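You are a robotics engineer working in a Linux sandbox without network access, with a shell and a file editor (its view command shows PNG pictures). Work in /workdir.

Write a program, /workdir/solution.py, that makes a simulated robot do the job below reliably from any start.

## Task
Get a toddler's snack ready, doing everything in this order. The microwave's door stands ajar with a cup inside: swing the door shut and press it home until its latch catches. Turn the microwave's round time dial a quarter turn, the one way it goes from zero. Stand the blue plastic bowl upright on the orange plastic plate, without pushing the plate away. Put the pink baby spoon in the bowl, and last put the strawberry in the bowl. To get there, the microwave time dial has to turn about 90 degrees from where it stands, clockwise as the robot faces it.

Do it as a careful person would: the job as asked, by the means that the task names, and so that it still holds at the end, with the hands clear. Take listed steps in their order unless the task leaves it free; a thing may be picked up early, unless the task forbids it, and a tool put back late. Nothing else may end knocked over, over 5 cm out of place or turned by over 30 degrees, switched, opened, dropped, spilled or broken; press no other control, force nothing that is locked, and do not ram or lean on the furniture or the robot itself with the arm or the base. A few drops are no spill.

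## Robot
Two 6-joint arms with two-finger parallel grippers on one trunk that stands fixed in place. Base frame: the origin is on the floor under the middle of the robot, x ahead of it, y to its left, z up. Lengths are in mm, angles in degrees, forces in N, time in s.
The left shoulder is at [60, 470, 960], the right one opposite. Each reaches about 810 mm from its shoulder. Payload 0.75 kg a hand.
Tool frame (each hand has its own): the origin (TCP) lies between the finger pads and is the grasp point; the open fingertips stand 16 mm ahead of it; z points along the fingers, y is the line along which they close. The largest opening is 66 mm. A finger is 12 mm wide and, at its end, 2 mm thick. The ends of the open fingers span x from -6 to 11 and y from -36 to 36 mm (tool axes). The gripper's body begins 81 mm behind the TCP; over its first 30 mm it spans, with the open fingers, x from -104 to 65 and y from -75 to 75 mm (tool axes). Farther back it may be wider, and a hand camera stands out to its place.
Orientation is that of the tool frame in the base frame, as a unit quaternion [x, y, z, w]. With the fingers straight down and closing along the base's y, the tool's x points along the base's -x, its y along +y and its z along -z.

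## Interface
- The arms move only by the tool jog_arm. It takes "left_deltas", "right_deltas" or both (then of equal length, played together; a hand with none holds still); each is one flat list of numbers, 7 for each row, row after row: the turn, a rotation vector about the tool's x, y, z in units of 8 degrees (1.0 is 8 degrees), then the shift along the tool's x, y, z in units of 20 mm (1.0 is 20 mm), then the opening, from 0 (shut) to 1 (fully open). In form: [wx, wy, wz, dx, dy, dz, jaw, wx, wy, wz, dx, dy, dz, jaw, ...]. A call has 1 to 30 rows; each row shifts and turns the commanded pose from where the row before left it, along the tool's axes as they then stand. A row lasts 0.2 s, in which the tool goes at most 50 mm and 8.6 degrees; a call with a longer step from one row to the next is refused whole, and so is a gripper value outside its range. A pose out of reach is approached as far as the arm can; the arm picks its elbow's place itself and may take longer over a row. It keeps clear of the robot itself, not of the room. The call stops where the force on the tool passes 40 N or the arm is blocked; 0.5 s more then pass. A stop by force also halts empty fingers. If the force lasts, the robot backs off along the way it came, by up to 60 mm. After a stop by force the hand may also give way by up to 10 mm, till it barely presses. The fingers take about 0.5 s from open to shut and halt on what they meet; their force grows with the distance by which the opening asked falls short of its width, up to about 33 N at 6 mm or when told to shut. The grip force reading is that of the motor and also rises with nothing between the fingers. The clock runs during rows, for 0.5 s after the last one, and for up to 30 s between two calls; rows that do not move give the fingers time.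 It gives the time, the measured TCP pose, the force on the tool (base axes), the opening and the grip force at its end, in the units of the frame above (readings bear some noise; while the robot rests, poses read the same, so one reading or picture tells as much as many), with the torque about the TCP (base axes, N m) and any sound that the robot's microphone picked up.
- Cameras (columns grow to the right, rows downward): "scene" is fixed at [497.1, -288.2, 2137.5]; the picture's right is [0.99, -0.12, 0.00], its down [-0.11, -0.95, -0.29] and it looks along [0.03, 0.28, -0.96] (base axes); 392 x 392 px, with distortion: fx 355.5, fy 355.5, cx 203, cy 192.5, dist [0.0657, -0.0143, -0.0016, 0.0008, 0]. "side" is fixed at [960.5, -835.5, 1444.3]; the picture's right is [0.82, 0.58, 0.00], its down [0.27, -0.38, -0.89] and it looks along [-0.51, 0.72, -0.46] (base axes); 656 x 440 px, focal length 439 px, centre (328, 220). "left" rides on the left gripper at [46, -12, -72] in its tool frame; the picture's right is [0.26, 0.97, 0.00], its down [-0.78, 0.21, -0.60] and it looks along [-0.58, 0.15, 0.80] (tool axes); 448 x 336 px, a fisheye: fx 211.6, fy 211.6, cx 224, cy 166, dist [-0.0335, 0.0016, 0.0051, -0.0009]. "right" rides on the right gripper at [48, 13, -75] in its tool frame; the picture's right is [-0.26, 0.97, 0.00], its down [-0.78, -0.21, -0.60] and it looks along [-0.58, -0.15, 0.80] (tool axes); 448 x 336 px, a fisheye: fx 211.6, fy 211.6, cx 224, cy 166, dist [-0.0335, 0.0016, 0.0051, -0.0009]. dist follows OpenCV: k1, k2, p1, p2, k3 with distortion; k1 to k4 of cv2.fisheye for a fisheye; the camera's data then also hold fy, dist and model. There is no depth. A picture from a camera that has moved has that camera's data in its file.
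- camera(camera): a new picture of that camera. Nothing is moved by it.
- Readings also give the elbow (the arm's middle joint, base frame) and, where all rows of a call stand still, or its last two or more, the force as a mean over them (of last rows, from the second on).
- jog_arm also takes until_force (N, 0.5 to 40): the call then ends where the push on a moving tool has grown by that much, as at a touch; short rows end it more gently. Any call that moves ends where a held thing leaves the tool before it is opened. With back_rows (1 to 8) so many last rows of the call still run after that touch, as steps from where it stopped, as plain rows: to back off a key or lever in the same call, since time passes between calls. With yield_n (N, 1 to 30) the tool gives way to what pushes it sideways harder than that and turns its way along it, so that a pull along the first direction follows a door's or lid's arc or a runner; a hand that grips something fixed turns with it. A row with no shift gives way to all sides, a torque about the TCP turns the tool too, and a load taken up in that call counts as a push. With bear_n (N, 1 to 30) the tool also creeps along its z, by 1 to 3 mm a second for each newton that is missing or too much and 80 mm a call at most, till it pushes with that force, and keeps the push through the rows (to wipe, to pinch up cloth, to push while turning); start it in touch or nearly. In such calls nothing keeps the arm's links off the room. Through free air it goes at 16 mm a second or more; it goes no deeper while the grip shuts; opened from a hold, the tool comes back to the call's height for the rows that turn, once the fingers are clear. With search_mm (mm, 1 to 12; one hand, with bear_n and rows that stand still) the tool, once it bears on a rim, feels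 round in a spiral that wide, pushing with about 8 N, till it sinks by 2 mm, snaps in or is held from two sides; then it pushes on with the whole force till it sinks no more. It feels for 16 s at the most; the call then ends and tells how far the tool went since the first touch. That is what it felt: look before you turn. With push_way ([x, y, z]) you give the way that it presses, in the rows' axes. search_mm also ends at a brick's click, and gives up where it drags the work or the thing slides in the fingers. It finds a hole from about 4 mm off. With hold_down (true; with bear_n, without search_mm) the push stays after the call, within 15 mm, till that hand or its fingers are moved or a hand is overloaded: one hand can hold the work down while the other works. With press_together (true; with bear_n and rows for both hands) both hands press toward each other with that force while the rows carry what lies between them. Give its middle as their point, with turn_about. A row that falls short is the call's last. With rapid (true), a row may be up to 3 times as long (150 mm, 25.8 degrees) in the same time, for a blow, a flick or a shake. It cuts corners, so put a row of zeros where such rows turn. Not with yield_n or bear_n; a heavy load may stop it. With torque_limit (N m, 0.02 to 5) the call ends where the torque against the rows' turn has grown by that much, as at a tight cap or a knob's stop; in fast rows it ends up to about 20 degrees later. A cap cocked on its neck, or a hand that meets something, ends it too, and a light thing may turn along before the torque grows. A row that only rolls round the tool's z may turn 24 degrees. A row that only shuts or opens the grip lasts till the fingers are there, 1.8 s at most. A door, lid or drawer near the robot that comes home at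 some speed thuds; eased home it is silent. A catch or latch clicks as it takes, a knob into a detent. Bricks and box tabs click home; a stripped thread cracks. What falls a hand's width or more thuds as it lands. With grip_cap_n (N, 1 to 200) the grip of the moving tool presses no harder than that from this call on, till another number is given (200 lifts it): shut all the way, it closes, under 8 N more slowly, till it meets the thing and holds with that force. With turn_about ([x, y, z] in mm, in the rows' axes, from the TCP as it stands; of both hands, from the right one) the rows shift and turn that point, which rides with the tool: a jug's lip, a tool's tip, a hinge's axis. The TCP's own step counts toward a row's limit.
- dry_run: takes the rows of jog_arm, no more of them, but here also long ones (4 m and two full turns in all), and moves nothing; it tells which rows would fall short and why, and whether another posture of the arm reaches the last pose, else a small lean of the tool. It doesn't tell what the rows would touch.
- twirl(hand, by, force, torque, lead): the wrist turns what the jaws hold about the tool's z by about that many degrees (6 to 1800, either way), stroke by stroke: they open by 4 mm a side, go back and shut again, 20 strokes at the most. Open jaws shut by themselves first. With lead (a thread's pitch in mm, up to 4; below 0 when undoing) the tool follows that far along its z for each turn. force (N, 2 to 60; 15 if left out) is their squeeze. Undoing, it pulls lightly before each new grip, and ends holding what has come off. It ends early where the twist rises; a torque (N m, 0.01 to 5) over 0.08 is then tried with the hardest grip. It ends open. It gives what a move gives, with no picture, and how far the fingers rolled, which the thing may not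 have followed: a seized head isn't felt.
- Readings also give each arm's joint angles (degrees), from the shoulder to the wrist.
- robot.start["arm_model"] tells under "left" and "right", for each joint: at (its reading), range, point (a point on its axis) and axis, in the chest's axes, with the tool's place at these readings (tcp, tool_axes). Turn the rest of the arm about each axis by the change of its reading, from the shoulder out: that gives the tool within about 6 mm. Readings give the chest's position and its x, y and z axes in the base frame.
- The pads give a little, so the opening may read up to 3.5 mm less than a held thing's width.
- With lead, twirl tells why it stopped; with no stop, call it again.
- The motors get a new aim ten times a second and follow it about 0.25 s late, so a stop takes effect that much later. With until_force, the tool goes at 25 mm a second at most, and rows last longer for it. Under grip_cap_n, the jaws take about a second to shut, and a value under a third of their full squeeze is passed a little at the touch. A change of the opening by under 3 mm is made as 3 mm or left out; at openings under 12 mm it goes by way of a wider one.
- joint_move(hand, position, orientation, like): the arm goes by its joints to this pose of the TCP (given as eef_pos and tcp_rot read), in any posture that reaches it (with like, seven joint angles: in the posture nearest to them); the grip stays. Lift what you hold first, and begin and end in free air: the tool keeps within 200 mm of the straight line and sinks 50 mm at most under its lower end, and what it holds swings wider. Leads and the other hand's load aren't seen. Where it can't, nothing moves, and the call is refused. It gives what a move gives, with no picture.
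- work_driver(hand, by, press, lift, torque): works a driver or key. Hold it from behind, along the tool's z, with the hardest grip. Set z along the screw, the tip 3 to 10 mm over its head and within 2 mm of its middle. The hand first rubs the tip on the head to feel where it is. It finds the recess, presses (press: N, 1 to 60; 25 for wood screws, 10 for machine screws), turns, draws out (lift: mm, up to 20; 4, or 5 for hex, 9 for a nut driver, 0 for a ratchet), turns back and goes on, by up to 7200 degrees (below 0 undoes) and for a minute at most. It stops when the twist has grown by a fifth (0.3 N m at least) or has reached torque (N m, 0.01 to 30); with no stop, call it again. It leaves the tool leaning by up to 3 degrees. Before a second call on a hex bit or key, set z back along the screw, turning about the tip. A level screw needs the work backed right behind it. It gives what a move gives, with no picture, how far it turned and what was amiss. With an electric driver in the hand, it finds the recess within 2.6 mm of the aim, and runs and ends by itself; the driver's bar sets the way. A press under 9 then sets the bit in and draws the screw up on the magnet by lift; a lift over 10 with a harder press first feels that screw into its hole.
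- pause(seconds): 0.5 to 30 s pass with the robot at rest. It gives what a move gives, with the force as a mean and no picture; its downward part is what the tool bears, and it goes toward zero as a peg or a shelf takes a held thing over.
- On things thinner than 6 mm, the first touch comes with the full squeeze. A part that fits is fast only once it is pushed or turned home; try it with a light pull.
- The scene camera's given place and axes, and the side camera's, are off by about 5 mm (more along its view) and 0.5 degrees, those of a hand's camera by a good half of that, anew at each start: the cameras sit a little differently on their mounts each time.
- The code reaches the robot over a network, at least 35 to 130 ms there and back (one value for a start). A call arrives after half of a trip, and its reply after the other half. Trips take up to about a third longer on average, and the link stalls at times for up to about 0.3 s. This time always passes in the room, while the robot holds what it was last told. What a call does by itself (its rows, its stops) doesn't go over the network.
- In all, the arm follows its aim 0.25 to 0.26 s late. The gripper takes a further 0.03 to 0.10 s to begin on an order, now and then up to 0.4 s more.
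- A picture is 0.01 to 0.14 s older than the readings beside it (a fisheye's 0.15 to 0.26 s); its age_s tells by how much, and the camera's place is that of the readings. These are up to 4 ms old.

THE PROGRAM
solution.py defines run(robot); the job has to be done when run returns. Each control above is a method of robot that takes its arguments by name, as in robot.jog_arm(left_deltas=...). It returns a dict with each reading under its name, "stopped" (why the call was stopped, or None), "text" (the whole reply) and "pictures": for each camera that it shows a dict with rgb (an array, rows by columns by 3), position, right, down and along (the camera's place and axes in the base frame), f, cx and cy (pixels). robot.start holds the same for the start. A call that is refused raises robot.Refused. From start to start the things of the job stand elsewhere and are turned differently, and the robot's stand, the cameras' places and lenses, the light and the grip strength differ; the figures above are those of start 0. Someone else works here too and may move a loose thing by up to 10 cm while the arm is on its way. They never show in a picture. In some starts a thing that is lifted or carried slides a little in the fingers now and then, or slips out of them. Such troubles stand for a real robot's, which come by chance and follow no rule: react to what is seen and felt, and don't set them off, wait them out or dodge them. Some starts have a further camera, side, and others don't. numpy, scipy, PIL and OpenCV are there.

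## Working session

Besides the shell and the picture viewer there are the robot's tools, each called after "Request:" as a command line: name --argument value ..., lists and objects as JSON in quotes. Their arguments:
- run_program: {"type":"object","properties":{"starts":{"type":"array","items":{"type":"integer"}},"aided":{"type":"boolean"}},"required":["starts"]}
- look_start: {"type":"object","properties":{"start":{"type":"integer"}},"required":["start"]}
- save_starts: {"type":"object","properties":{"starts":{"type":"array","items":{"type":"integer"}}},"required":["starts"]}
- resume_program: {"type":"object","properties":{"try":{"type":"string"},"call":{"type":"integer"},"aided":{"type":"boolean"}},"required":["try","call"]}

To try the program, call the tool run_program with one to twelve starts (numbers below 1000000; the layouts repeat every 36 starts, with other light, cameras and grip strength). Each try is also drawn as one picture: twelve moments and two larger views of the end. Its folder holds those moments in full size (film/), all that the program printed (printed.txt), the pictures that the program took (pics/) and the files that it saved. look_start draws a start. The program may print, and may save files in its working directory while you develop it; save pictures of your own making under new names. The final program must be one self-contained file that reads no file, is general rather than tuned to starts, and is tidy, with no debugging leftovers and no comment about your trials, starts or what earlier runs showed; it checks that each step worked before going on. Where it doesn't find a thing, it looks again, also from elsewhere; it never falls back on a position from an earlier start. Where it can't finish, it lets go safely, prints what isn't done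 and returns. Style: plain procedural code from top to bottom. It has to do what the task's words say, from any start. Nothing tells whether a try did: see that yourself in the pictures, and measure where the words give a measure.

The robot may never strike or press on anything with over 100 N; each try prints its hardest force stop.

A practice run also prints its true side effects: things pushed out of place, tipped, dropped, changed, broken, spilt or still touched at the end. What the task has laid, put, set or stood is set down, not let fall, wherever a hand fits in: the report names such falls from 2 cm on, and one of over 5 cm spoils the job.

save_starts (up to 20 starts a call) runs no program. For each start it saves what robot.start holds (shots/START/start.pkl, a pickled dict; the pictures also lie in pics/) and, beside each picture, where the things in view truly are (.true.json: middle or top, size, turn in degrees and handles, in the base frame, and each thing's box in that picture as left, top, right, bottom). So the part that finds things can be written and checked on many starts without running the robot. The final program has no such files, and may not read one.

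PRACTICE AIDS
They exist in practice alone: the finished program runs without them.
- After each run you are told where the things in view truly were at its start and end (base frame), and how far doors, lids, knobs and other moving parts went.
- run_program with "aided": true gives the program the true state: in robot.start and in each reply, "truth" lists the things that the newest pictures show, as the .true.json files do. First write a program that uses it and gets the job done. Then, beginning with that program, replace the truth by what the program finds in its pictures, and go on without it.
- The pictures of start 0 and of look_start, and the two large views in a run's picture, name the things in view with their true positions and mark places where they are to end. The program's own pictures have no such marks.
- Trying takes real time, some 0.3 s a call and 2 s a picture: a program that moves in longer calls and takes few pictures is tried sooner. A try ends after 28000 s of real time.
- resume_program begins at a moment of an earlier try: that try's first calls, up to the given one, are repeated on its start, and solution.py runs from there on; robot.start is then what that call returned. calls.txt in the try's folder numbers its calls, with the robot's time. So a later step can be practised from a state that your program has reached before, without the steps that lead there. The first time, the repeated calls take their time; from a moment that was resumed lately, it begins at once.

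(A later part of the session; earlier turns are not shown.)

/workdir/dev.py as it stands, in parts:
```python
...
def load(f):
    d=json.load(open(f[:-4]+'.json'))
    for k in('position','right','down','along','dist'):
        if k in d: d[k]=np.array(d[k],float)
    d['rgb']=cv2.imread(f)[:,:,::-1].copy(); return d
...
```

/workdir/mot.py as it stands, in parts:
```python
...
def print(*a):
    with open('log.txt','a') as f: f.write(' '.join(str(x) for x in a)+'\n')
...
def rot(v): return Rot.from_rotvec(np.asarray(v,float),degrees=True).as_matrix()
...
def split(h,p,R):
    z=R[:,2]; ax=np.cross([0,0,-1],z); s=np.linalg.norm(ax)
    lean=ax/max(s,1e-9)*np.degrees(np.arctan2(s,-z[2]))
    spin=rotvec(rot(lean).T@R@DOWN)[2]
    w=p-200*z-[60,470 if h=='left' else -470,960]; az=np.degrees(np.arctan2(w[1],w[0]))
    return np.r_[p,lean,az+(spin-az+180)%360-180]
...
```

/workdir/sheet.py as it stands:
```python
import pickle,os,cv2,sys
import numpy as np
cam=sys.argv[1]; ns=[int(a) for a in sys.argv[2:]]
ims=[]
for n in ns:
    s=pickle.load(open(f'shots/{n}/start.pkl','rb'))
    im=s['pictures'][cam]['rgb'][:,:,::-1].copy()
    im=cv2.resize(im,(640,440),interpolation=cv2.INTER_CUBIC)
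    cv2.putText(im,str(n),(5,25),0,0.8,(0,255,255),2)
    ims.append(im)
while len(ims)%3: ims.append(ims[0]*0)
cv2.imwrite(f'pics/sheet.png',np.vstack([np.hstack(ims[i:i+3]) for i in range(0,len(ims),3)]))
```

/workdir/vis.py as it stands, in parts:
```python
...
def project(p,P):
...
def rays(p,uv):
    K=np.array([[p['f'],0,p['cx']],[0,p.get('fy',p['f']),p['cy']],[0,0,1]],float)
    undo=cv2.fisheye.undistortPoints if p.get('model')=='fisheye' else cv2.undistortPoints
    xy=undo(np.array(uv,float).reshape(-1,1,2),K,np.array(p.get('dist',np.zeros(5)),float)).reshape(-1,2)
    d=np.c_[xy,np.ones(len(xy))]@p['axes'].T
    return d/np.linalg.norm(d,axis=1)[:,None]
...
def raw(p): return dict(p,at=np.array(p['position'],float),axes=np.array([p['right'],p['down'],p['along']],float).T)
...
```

View /workdir/pics/m.png

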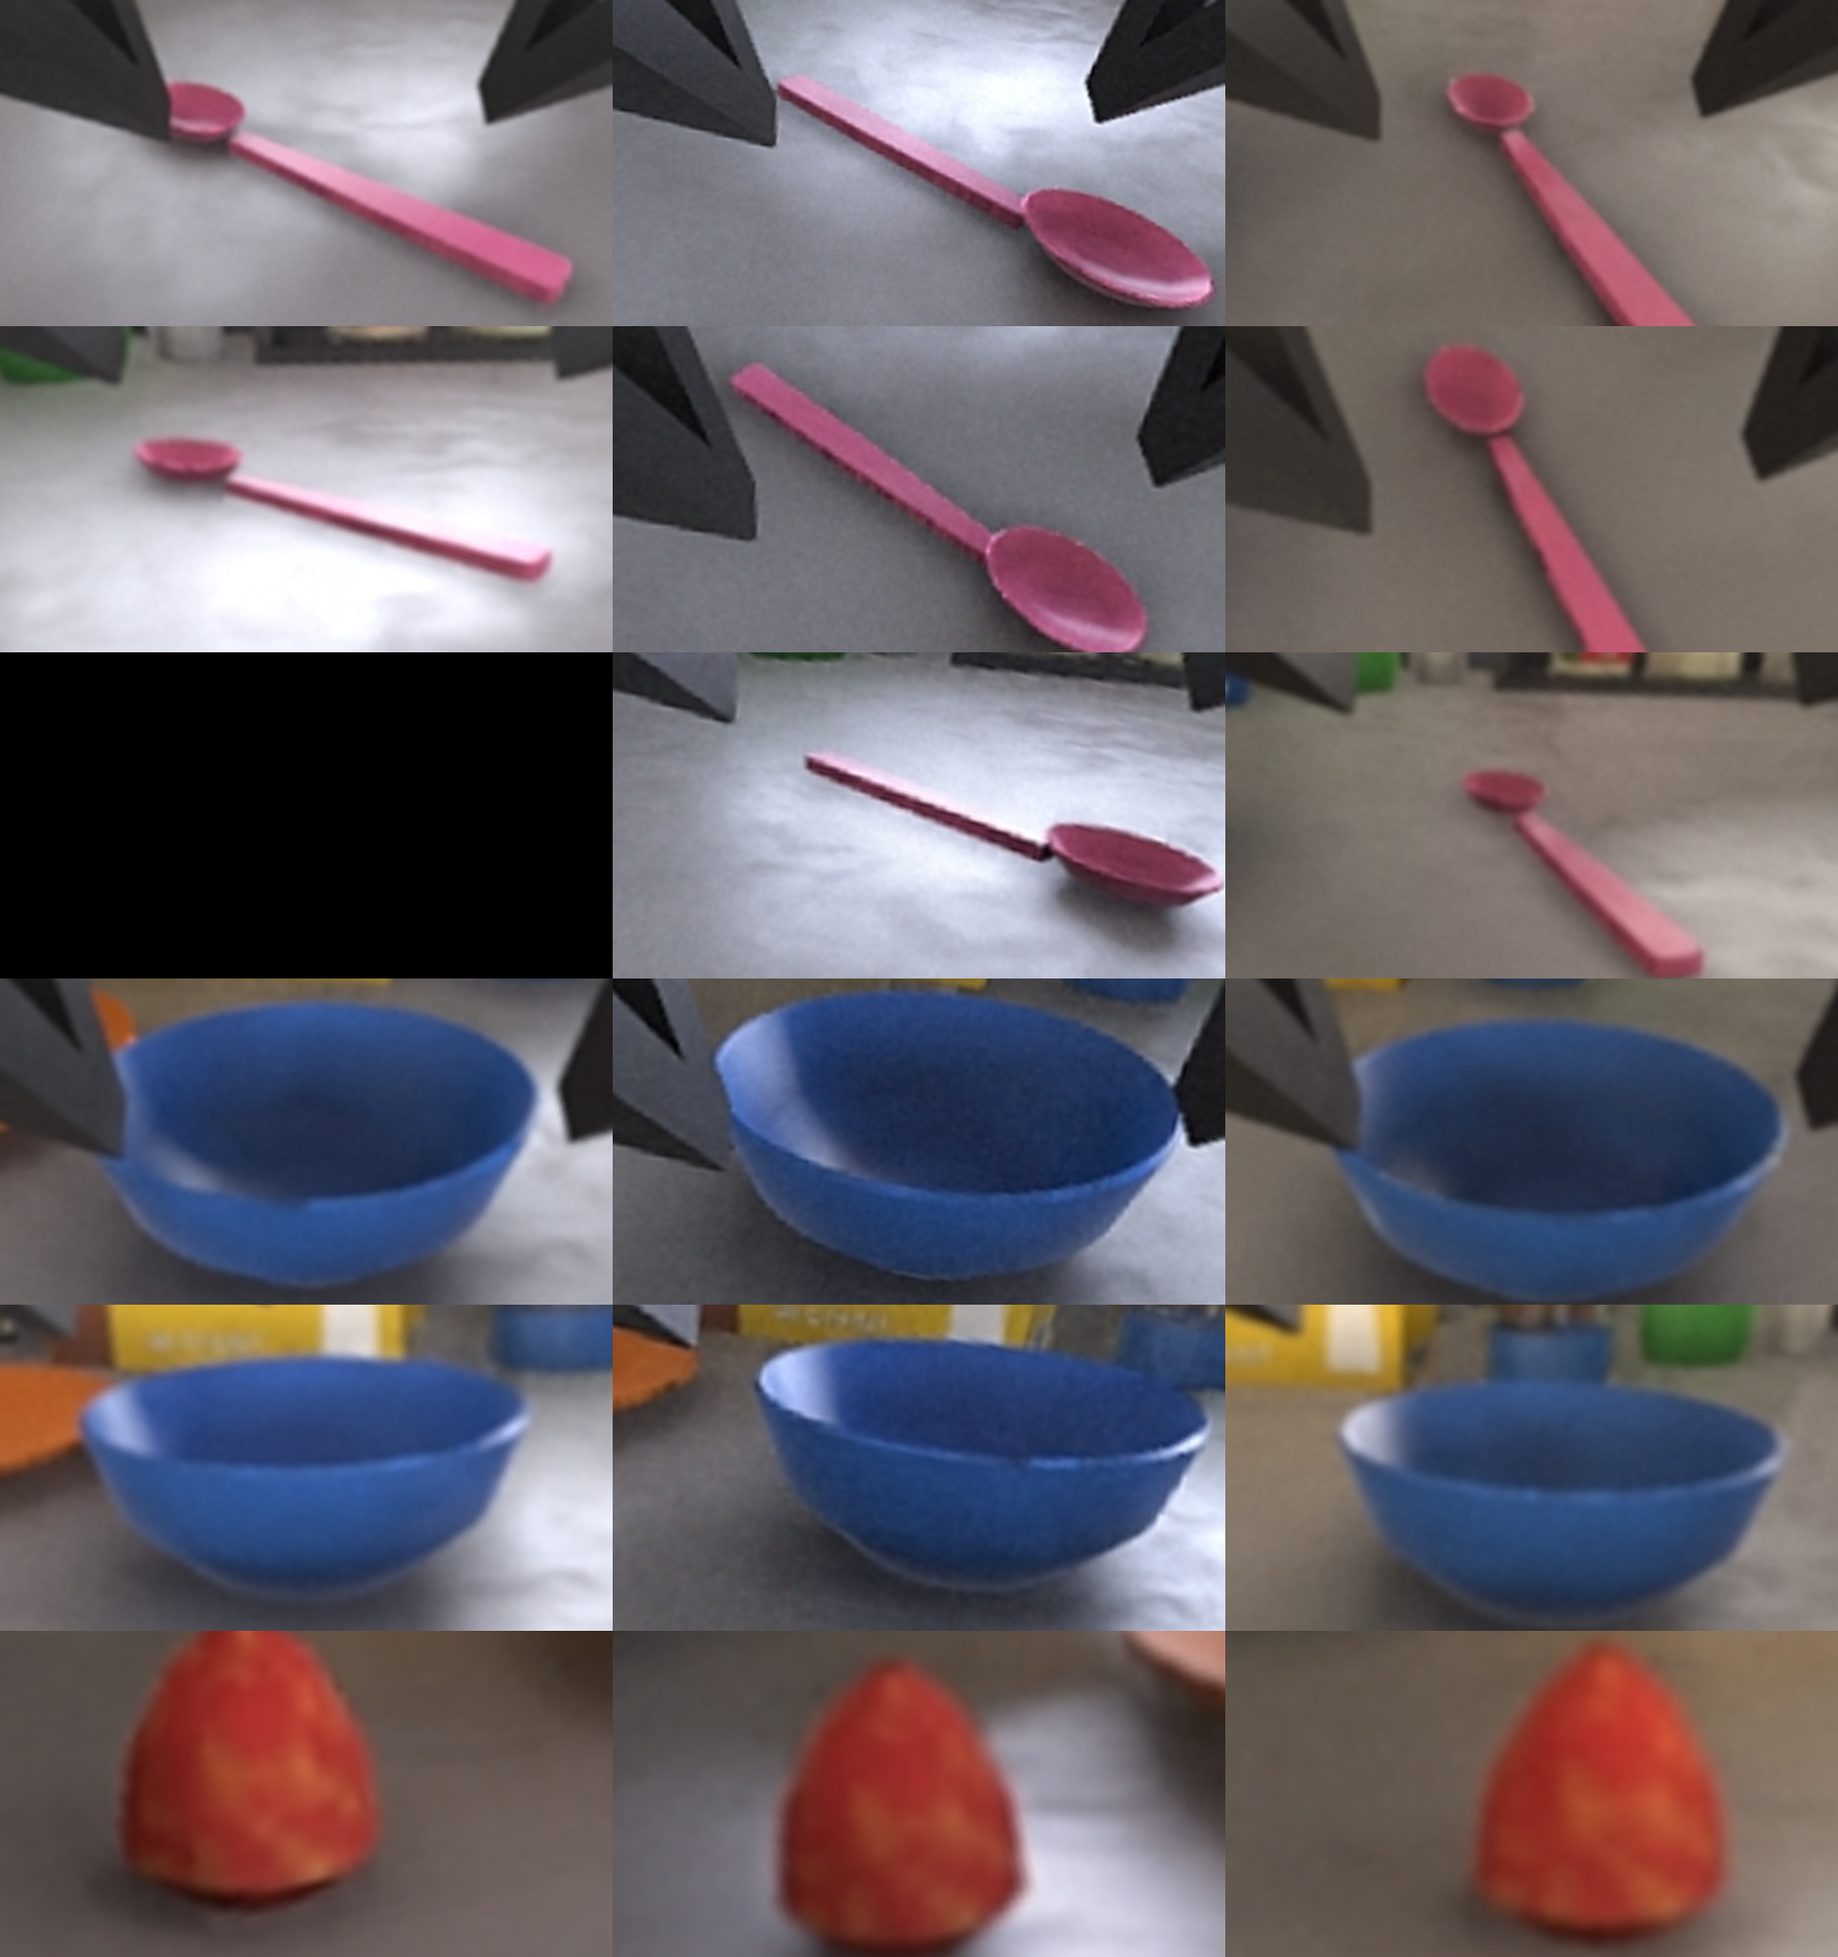

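```bash
cd /workdir; cat > t8.py <<'E'
from dev import *
import builtins
exec(open('mot.py').read()); exec(open('vis.py').read()); print=builtins.print
def hsv(p,wb):
    rgb=p['rgb'].astype(np.float32)+1
    if wb:
        mx,mn=rgb.max(2),rgb.min(2); g=(mn>.7*mx)&(mn>50)&(mx<235)
        w=np.median(rgb[g]/rgb[g].mean(1)[:,None],axis=0); rgb=rgb/w; p['w']=w
    return cv2.cvtColor(rgb,cv2.COLOR_RGB2HSV)
for cam in('scene','side'):
  for wb in(0,1):
    out={};W=[]
    for n in sorted(int(x) for x in os.listdir('shots')):
        if not os.path.exists(f'shots/{n}/start.pkl'): continue
        s=pickle.load(open(f'shots/{n}/start.pkl','rb'))
        if cam not in s['pictures']: continue
        p=raw(s['pictures'][cam]); H=hsv(p,wb); W.append(p.get('w',[1,1,1]))
        for t in json.load(open(glob.glob(f'shots/{n}/pics/*{cam}.true.json')[0]))['things']:
            if 'box' not in t or t['name'] not in('plastic bowl','plastic plate','baby spoon','strawberry'): continue
            l,tp,r,b=t['box']; h=H[max(tp,0):b+1,max(l,0):r+1].reshape(-1,3)
            k={'baby spoon':.1,'strawberry':.3}.get(t['name'],.5)
            h=h[np.argsort(-h[:,1]*h[:,2])[:max(1,int(len(h)*k))]]
            out.setdefault(t['name'],[]).append([np.median((h[:,0]+90)%360-90),np.median(h[:,1])*100,np.median(h[:,2])])
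    print(cam,wb,np.min(W,0).round(2).tolist(),np.max(W,0).round(2).tolist())
    for k,v in out.items(): print('  ',k,len(v),*np.percentile(v,[0,10,50,90,100],axis=0).T.round())
E
python t8.py; python sheet.py scene 0 3 4 15 18 19 20 26 35
```

```text
scene 0 [1, 1, 1] [1, 1, 1]
   plastic bowl 34 [218. 219. 220. 221. 222.] [59. 62. 67. 72. 77.] [ 71.  80. 103. 139. 164.]
   plastic plate 34 [22. 22. 23. 25. 27.] [77. 78. 81. 84. 87.] [112. 121. 158. 176. 228.]
   baby spoon 34 [-42. -30. -21. -16. -12.] [40. 45. 47. 50. 56.] [126. 144. 183. 218. 236.]
   strawberry 34 [3. 4. 5. 6. 7.] [63. 67. 70. 74. 76.] [100. 112. 146. 184. 202.]
scene 1 [0.9300000071525574, 0.9700000286102295, 0.8899999856948853] [1.1100000143051147, 1.0099999904632568, 1.0800000429153442]
   plastic bowl 34 [219. 219. 220. 220. 221.] [65. 66. 70. 72. 74.] [ 75.  85. 109. 141. 166.]
   plastic plate 34 [24. 24. 25. 26. 27.] [76. 77. 79. 83. 84.] [107. 115. 149. 173. 221.]
   baby spoon 34 [-31. -29. -27. -24. -22.] [41. 43. 45. 47. 51.] [122. 136. 170. 205. 230.]
   strawberry 34 [4. 4. 5. 6. 6.] [65. 66. 68. 70. 72.] [ 95. 108. 139. 172. 196.]
side 0 [1, 1, 1] [1, 1, 1]
   plastic bowl 34 [217. 219. 221. 222. 223.] [54. 60. 66. 70. 73.] [ 76.  91. 118. 147. 173.]
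   plastic plate 34 [21. 22. 23. 25. 26.] [75. 78. 80. 84. 86.] [108. 117. 138. 178. 202.]
   baby spoon 34 [-37. -30. -22. -18. -11.] [47. 48. 52. 54. 58.] [130. 146. 184. 220. 252.]
   strawberry 34 [3. 4. 5. 6. 7.] [68. 69. 73. 76. 79.] [104. 115. 131. 164. 199.]
side 1 [0.9599999785423279, 0.9700000286102295, 0.8899999856948853] [1.1299999952316284, 1.0199999809265137, 1.059999942779541]
   plastic bowl 34 [219. 219. 220. 220. 221.] [62. 63. 68. 70. 71.] [ 81.  94. 120. 142. 174.]
   plastic plate 34 [23. 24. 24. 26. 27.] [76. 76. 80. 83. 84.] [106. 113. 138. 179. 198.]
   baby spoon 34 [-30. -28. -26. -23. -22.] [46. 48. 49. 51. 52.] [115. 140. 178. 218. 242.]
   strawberry 34 [4. 4. 5. 6. 7.] [69. 70. 71. 73. 74.] [101. 112. 127. 158. 184.]
```

View /workdir/pics/sheet.png

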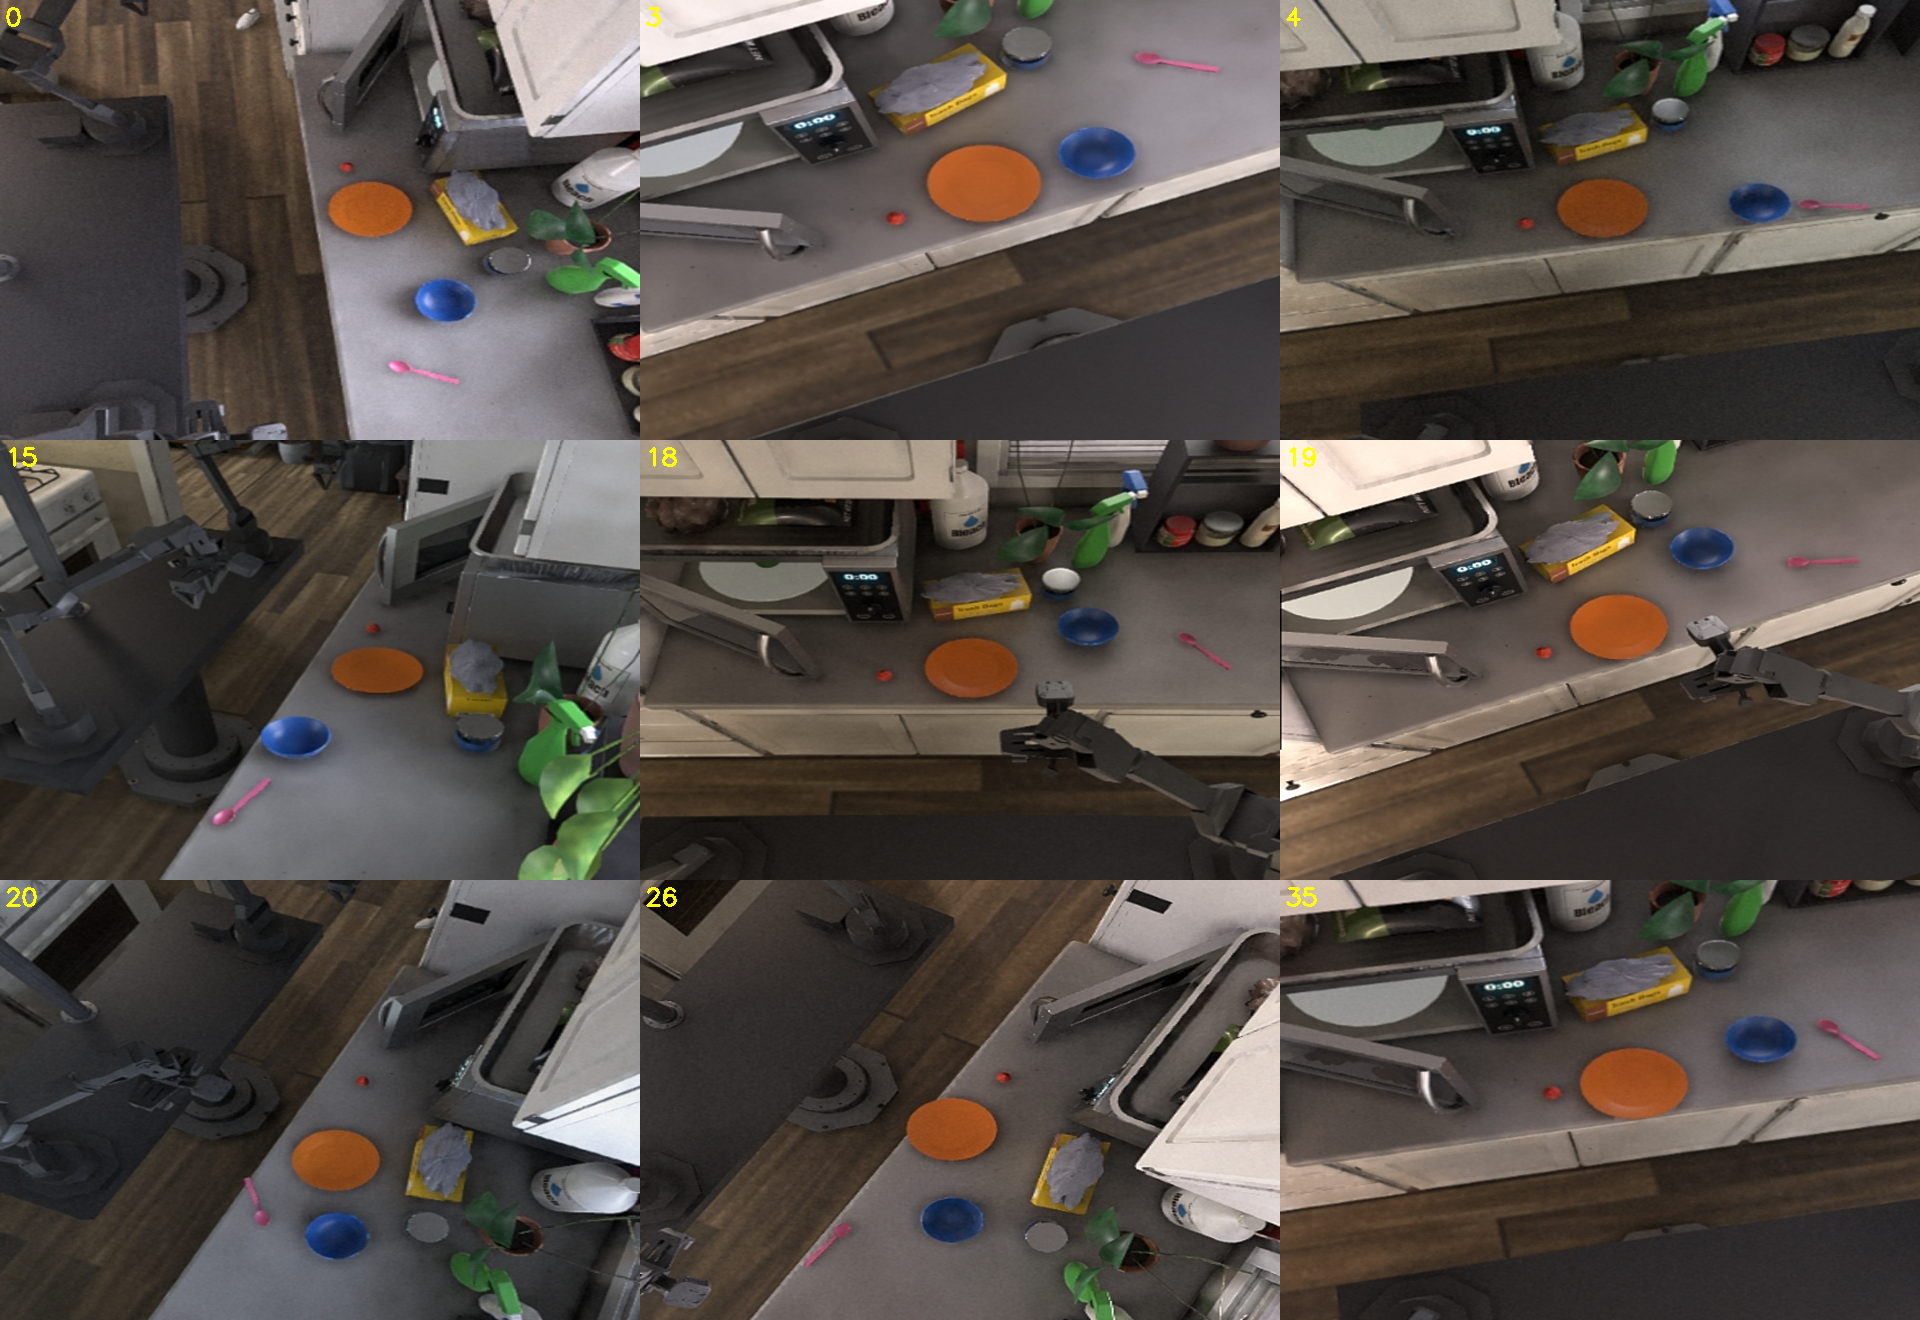

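```bash
cd /workdir; cat > obj.py <<'E'
from scipy.spatial import ConvexHull
def rings(*levels, x=0, squash=1):
    a = np.radians(np.arange(0, 360, 10))
    return np.vstack([np.c_[x + r * np.cos(a), squash * r * np.sin(a), z + 0 * a] for r, z in levels])

# Convex parts of each thing, from the middle of its foot; the spoon's head points along x.
SHAPE = {
    'bowl': [rings((60, 45), (50, 22), (26, 0))],
    'plate': [rings((90, 21), (89, 19), (55, 0))],
    'spoon': [rings((21, 8), (10, 0), x=49, squash=.66),
              np.array([[x, s * w, z] for x, w in ((-70, 5.5), (-10, 5.5), (29, 3.5)) for s in (1, -1) for z in (0, 3.5)])],
    'strawberry': [rings((9, 0), (15, 5), (14.5, 14), (10, 24), (1, 33))]}
# Hue, its tolerance and the least saturation.
COLOUR = {'bowl': (221, 16, .42), 'plate': (24, 10, .55), 'spoon': (333, 19, .22), 'strawberry': (5, 13, .5)}

def colours(p):
    rgb = p['rgb'].astype(np.float32) + 1
    grey = rgb[(rgb.min(2) > .7 * rgb.max(2)) & (rgb.min(2) > 40) & (rgb.max(2) < 235)]
    rgb /= np.median(grey / grey.mean(1)[:, None], axis=0)
    hue, sat, value = cv2.split(cv2.cvtColor(cv2.GaussianBlur(rgb, (3, 3), .6), cv2.COLOR_RGB2HSV))
    return {name: (abs((hue - h + 180) % 360 - 180) < dh) & (sat > s) & (sat * value > 14) for name, (h, dh, s) in COLOUR.items()}

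def outside(p, name, x, d):
    """How far, in pixels, the rays d pass outside the outline of a thing at x: place, turn, and the camera's error."""
    E = rot([x[4], x[5], 0])
    w = E.T @ (x[:3] - p['at']); w /= np.linalg.norm(w)
    u = np.cross(w, p['axes'][:, 1]); u /= np.linalg.norm(u)
    B = np.c_[u, np.cross(w, u), w]
    flat = lambda v: p['f'] * (v @ B[:, :2]) / np.maximum(v @ w, 1e-3)[:, None]
    sides = [ConvexHull(flat((part @ rot([0, 0, x[3]]).T + x[:3] - p['at']) @ E), qhull_options='QJ').equations for part in SHAPE[name]]
    q = flat(d)
    return np.min([(q @ e[:, :2].T + e[:, 2]).max(1) for e in sides], axis=0)

def fit(p, name, level, near=None, within=150, slack=10):
    """Place and turn of the thing whose colour and outline fit best, or None. It stands at about that level."""
    masks = colours(p)
    hand = p.get('model') == 'fisheye'
    hidden = p['hidden'].copy()
    for other in {'plate': ('bowl', 'spoon'), 'bowl': ('spoon', 'strawberry'), 'spoon': ('strawberry',)}.get(name, ()):
        hidden |= masks[other]
    mask = cv2.morphologyEx(masks[name].astype(np.uint8), cv2.MORPH_CLOSE, np.ones((5, 5) if hand else (3, 3)))
    hidden[[0, -1]] = hidden[:, [0, -1]] = 1
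    unsure = cv2.dilate(hidden, np.ones((9, 9) if hand else (3, 3))) > 0
    n, labels, stats, centres = cv2.connectedComponentsWithStats(cv2.dilate(mask, np.ones((7, 7) if hand else (3, 3))))
    points = np.vstack(SHAPE[name])
    size, height = np.ptp(points[:, 0]), points[:, 2].max()
    best = None
    for i in 1 + np.argsort(-stats[1:, 4])[:8]:
        blob = mask & (labels == i)
        edge = np.vstack(cv2.findContours(blob, cv2.RETR_EXTERNAL, cv2.CHAIN_APPROX_NONE)[0])[:, 0]
        edge = edge[~unsure[edge[:, 1], edge[:, 0]]]
        if len(edge) < 12:
            continue
        edge = rays(p, edge[::1 + len(edge) // 200])
        d = rays(p, np.argwhere(blob)[::1 + int(blob.sum()) // 500, ::-1])
        d = d[d[:, 2] < -.05]
        if len(d) < 12:
            continue
        ground = p['at'] + d * ((level + .6 * height - p['at'][2]) / d[:, 2:])
        centre = np.median(ground, axis=0)
        way = np.linalg.svd(ground - centre, full_matrices=False)[2][0]
        if not .4 < np.ptp(ground @ way) / size < 6 or near is not None and np.hypot(*(centre - near)[:2]) > within + size / 2:
            continue
        for turn in np.degrees(np.arctan2(way[1], way[0])) + np.array((0, 180) if name == 'spoon' else (0,)):
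            x0 = np.r_[centre[:2], level, turn, 0, 0]
            loose = np.array([1e3, 1e3, slack, 90 if name == 'spoon' else .1, 3, 3] if hand else [1e3, 1e3, 2, 90, .01, .01])
            x = x0
            for scale in (6, 1):
                def misfit(x):
                    e = (outside(p, name, x, edge) + .4) / scale
                    return np.r_[np.sign(e) * np.sqrt(np.log1p(e * e) * 60 / max(len(e), 60)) * scale, (x - x0) / loose]
                x = least_squares(misfit, x, x_scale=np.minimum(loose, 5), diff_step=None, max_nfev=25, xtol=1e-4, ftol=1e-3).x
            uv = project(dict(p, axes=rot([x[4], x[5], 0]) @ p['axes']), points @ rot([0, 0, x[3]]).T + x[:3])
            low, high = np.clip([uv.min(0) - 2, uv.max(0) + 3], 0, mask.shape[::-1]).astype(int)
            step = 1 + max(high - low) // 120
            grid = np.mgrid[low[0]:high[0]:step, low[1]:high[1]:step].reshape(2, -1).T
            grid = grid[hidden[grid[:, 1], grid[:, 0]] == 0]
            if len(grid) < 12:
                continue
            inside = grid[outside(p, name, x, rays(p, grid)) < 0]
            both = blob[inside[:, 1], inside[:, 0]].sum()
            score = both / (len(inside) + (blob > hidden).sum() / step ** 2 - both)
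            if best is None or score > best[0]:
                best = score, x, (abs(outside(p, name, x, edge) + .4) < 1.5).mean(), edge
    return best
E
cat > t9.py <<'E'
from dev import *
import builtins,time
exec(open('mot.py').read()); exec(open('vis.py').read()); exec(open('obj.py').read()); print=builtins.print
N={'plastic bowl':'bowl','plastic plate':'plate','baby spoon':'spoon','strawberry':'strawberry'}
out={}
t0=time.time()
for n in sorted(int(x) for x in os.listdir('shots')):
    if not os.path.exists(f'shots/{n}/start.pkl'): continue
    s=pickle.load(open(f'shots/{n}/start.pkl','rb'))
    p=raw(s['pictures']['scene']); p['hidden']=p['rgb'][...,0]*0
    for t in json.load(open(glob.glob(f'shots/{n}/pics/*scene.true.json')[0]))['things']:
        if 'box' not in t or t['name'] not in N: continue
        r=fit(p,N[t['name']],915)
        if r is None: print(n,t['name'],'none'); continue
        e=np.r_[r[1][:2]-t['centre'][:2],(r[1][3]-t['yaw']-90+180)%360-180 if 'spoon' in t['name'] else 0]
        out.setdefault(t['name'],[]).append([r[0]*100,r[2]*100,*e])
        if abs(e).max()>25: print(n,t['name'],r[0],e)
print(time.time()-t0)
for k,v in out.items(): print('  ',k,len(v),*np.percentile(v,[0,10,50,90,100],axis=0).T.round())
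E
python t9.py
cat > t10.py <<'E'
from dev import *
import builtins,time
exec(open('mot.py').read()); exec(open('vis.py').read()); exec(open('obj.py').read()); print=builtins.print
N={'plastic bowl':'bowl','plastic plate':'plate','baby spoon':'spoon','strawberry':'strawberry'}
for s in(3,14,24):
    L=pickle.load(open(f'runs/007_start{s}/log.pkl','rb'))
    for h,name,p,ps in L['V']:
        t=L['T'][name]; t0=time.time(); r=fit(p,N[name],915,np.array(t['centre']))
        if r is None: print(s,name,'none'); continue
        print(s,N[name],round(r[0],2),round(r[2],2),r[1]-[*t['centre'][:2],915,t['yaw']+90,0,0],round(np.linalg.norm(p['at']-r[1][:3])),round(time.time()-t0,2))
E
python t10.py
```

```text
0 strawberry 0.8333333333333334 [657.2   5.9   0. ]
13.391618728637695
   plastic bowl 34 [95. 96. 98. 99. 99.] [ 91.  98. 100. 100. 100.] [-17. -13.  -1.  10.  14.] [-13.  -8.   0.   7.  20.] [0. 0. 0. 0. 0.]
   plastic plate 34 [95. 96. 99. 99. 99.] [ 93. 100. 100. 100. 100.] [-15. -11.   1.  12.  15.] [-13.  -6.   0.   8.  21.] [0. 0. 0. 0. 0.]
   baby spoon 34 [72. 75. 79. 82. 85.] [ 97. 100. 100. 100. 100.] [-17. -13.  -0.  12.  16.] [-14. -10.  -1.   7.  19.] [-1. -1.  0.  1.  1.]
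   strawberry 34 [61. 73. 82. 88. 94.] [ 76. 100. 100. 100. 100.] [-19. -12.  -1.  12. 657.] [-14.  -7.   1.   9.  25.] [0. 0. 0. 0. 0.]
3 spoon 0.84 0.97 [-22.    0.7   6.6   1.7   1.6   1.4] 318 0.12
3 spoon 0.85 0.96 [-14.1  -3.1   2.    2.8   0.8   1. ] 240 0.11
3 spoon 0.85 0.91 [-10.   -0.6   3.7   1.8   1.4   0.3] 180 0.17
3 spoon 0.81 0.8 [-8.4  0.2  3.1  1.1  2.1  0.1] 137 0.21
3 spoon 0.41 0.58 [-8.9  1.6 -1.9 -4.6 -0.5  0.1] 190 0.16
3 bowl 0.96 1.0 [ -0.3  -1.8 -10.5 -74.1  -0.2   0.5] 412 0.09
3 bowl 0.96 0.97 [ -3.2   0.3 -18.4 -76.4   0.1   2.3] 331 0.07
3 bowl 0.96 0.96 [ -2.2   1.3 -15.4 -78.    0.1   2.5] 267 0.08
3 bowl 0.96 0.95 [ -2.1   2.4 -16.1 -83.8   0.4   3.4] 225 0.11
3 bowl 0.96 0.98 [ -2.2   0.8  -5.  -70.9   0.5   0.6] 245 0.07
3 bowl 0.87 0.63 [   2.1    5.     2.7 -100.6    2.8   -0.2] 266 0.1
3 plate 0.99 1.0 [  -8.6    1.6   -8.  -149.     1.2    1.5] 409 0.23
3 plate 0.99 1.0 [  -4.9    0.6  -10.1 -151.6    0.8    1.5] 329 0.07
3 plate 0.99 1.0 [  -3.7    1.7  -10.3 -162.2    1.2    1.8] 268 0.07
3 plate 0.99 1.0 [  -1.9    1.9   -9.8 -158.1    0.8    1.4] 224 0.08
3 plate 0.96 0.75 [  -2.6    2.6   -9.7 -155.     1.     1.6] 276 0.08
3 strawberry 0.98 1.0 [ 12.9 -17.5  -4.5 -30.3  -0.1  -1.5] 352 0.07
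3 strawberry 0.97 1.0 [  8.6  -7.   -1.5 -30.8   0.6  -0.9] 260 0.07
3 strawberry 0.97 1.0 [  6.6  -1.3   0.6 -25.3   1.   -1.3] 192 0.07
3 strawberry 0.97 1.0 [  5.3   2.1   1.9 -22.9   1.8  -1.6] 144 0.07
3 strawberry 0.99 1.0 [  2.2  -5.1  -3.9 -25.3   0.4  -0.3] 182 0.07
3 strawberry 0.97 1.0 [  8.1   5.1   3.7 -25.    1.1  -0.5] 195 0.11
14 spoon 0.95 1.0 [-16.6  16.4   5.1  -4.    1.3   1.7] 317 0.29
14 spoon 0.62 0.57 [   2.2    6.1    7.4 -186.6    1.1   -1.4] 242 0.19
14 spoon 0.64 0.45 [   4.6   -2.6    5.6 -186.1    0.1   -2.2] 181 0.18
14 spoon 0.62 0.39 [   5.5  -10.1    2.6 -183.7   -2.2   -2.5] 139 0.27
14 spoon 0.96 1.0 [-2.   1.7  4.7 -4.5 -0.9 -0.1] 165 0.17
14 spoon 0.24 0.47 [ -73.2  -26.1   18.1 -190.2    3.3    2.5] 116 0.19
14 bowl 0.96 1.0 [   0.4   -4.5  -11.7 -131.7   -4.    -0.7] 403 0.1
14 bowl 0.94 0.95 [   1.8   -7.7  -15.1 -134.7   -4.1    0.5] 320 0.1
14 bowl 0.92 0.83 [   3.2   -9.9  -14.5 -142.7   -4.4    1. ] 259 0.3
14 bowl 0.9 0.66 [   4.7  -11.   -19.1 -150.6   -4.5    2.8] 216 0.38
14 bowl 0.96 0.98 [   2.    -8.5   -5.9 -129.9   -4.4   -0.7] 236 0.16
14 bowl 0.87 0.44 [  -1.   -11.9   10.7 -165.7    8.     2. ] 245 0.12
14 plate 0.99 1.0 [ -3.7  -8.4  -3.8 -18.4  -3.2  -1.7] 394 0.28
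14 plate 0.99 1.0 [  2.4 -11.3  -5.2  -8.3  -3.8  -1.9] 315 0.09
14 plate 0.99 1.0 [  4.9 -11.2  -5.2 -20.3  -3.7  -1.9] 254 0.21
14 plate 0.99 1.0 [  6.4 -11.   -4.4 -26.   -3.8  -2.2] 212 0.07
14 plate 0.97 0.76 [ 13.2 -18.6  -3.6 -45.9  -3.6  -2.2] 263 0.07
14 strawberry 0.96 1.0 [ 30.1 -14.   -8.1 -28.1  -1.1  -3.3] 364 0.07
14 strawberry 0.97 1.0 [ 19.5  -6.2  -6.9 -26.4   0.3  -2.7] 272 0.08
14 strawberry 0.95 1.0 [ 11.3  -1.3  -4.5 -24.1   0.9  -1.9] 200 0.13
14 strawberry 0.96 1.0 [  8.3   0.5  -3.5 -22.1   1.3  -1.4] 154 0.17
14 strawberry 0.99 1.0 [  3.2  -1.5  -6.  -21.3  -0.3  -0.1] 180 0.07
14 strawberry 0.92 0.97 [ 14.5  -2.7  -1.5 -24.8   0.3  -1.5] 208 0.17
24 spoon 0.78 0.96 [-33.6   0.4  11.6  -0.1   0.2   0.6] 301 0.14
24 spoon 0.77 0.94 [-24.4  -0.   14.4  -1.2   1.2  -1.4] 220 0.2
24 spoon 0.81 0.9 [-15.9   0.   10.7  -2.2   2.3  -2.2] 165 0.21
24 spoon 0.8 0.9 [-12.1  -2.5   7.1  -2.3   1.3  -2.2] 128 0.21
24 spoon 0.81 0.92 [-12.9  -1.   16.5  -1.7   0.5  -2.8] 151 0.15
24 spoon 0.95 0.98 [ 4.7 -6.2 -5.9 -2.2 -0.3 -1. ] 199 0.22
24 bowl 0.98 1.0 [   1.8   -8.2  -11.7 -146.5   -2.    -1.5] 408 0.12
24 bowl 0.98 0.99 [  -0.6   -6.7  -17.5 -150.8   -1.7    0.1] 325 0.1
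24 bowl 0.98 0.94 [   0.3   -7.2  -16.1 -154.2   -1.6    0.6] 262 0.14
24 bowl 0.97 0.92 [   1.9   -7.5  -13.6 -156.3   -1.6    0.6] 216 0.12
24 bowl 0.99 1.0 [   0.    -6.    -4.9 -143.9   -1.2   -1.1] 241 0.1
24 bowl 0.87 0.61 [   9.4   -7.7  -14.7 -158.8   -1.7   -0.3] 269 0.09
24 plate 0.99 1.0 [  -0.1   -7.1   -4.4 -114.4   -0.    -1.9] 401 0.23
24 plate 0.99 1.0 [   0.8   -7.9   -9.2 -220.7   -0.1   -1.2] 322 0.14
24 plate 0.98 0.74 [   3.5   -7.3   -8.9 -157.4   -0.3   -1.3] 261 0.07
24 plate 0.96 0.84 [  -4.9  -72.    -9.2 -171.6   -0.9   -1.3] 185 0.23
24 plate 0.94 0.73 [  -4.2  -96.6  -10.3 -150.9   -0.4   -1.6] 222 0.09
24 strawberry 0.98 1.0 [ 29.7  -6.9  -8.1 -27.8  -1.4  -2. ] 363 0.07
24 strawberry 0.97 1.0 [ 13.7  -7.5  -3.8 -27.6  -1.1  -1.2] 267 0.07
24 strawberry 0.97 1.0 [  7.4  -7.8  -2.8 -26.9  -1.4  -0.6] 198 0.07
24 strawberry 0.97 1.0 [  4.5  -6.3  -1.  -27.1  -0.7  -0.7] 150 0.08
24 strawberry 0.98 1.0 [  6.2  -2.2  -6.1 -24.5  -0.7  -0.2] 189 0.07
24 strawberry 0.95 1.0 [  5.2 -12.5  -0.1 -29.8  -0.7  -0.4] 204 0.07
```

```bash
cd /workdir; cat > t11.py <<'E'
from dev import *
import builtins,time
exec(open('mot.py').read()); exec(open('vis.py').read()); exec(open('obj.py').read()); print=builtins.print
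N={'plastic bowl':'bowl','plastic plate':'plate','baby spoon':'spoon','strawberry':'strawberry'}
ims=[]
for s in(3,14,24):
    L=pickle.load(open(f'runs/007_start{s}/log.pkl','rb'))
    V=[v for v in L['V'] if v[1]=='baby spoon']
    for h,name,p,ps in (V[1],V[3],V[-1]):
        m=colours(p)['spoon']; im=p['rgb'][:,:,::-1].copy()
        c=project(p,np.array(L['T'][name]['centre'])).astype(int); 
        im=cv2.resize(im,None,fx=3,fy=3,interpolation=cv2.INTER_NEAREST)
        for mm,col in((m,(0,255,0)),(p['hidden'],(255,255,0))):
            cv2.drawContours(im,cv2.findContours(cv2.resize(mm.astype(np.uint8),None,fx=3,fy=3,interpolation=cv2.INTER_NEAREST),cv2.RETR_LIST,cv2.CHAIN_APPROX_NONE)[0],-1,col,1)
        ims.append(cv2.getRectSubPix(im,(640,300),(float(c[0]*3),float(c[1]*3))))
cv2.imwrite('pics/m.png',np.vstack([np.hstack(ims[i:i+3]) for i in range(0,len(ims),3)]))
E
python t11.py
```

```text
(no output)
```

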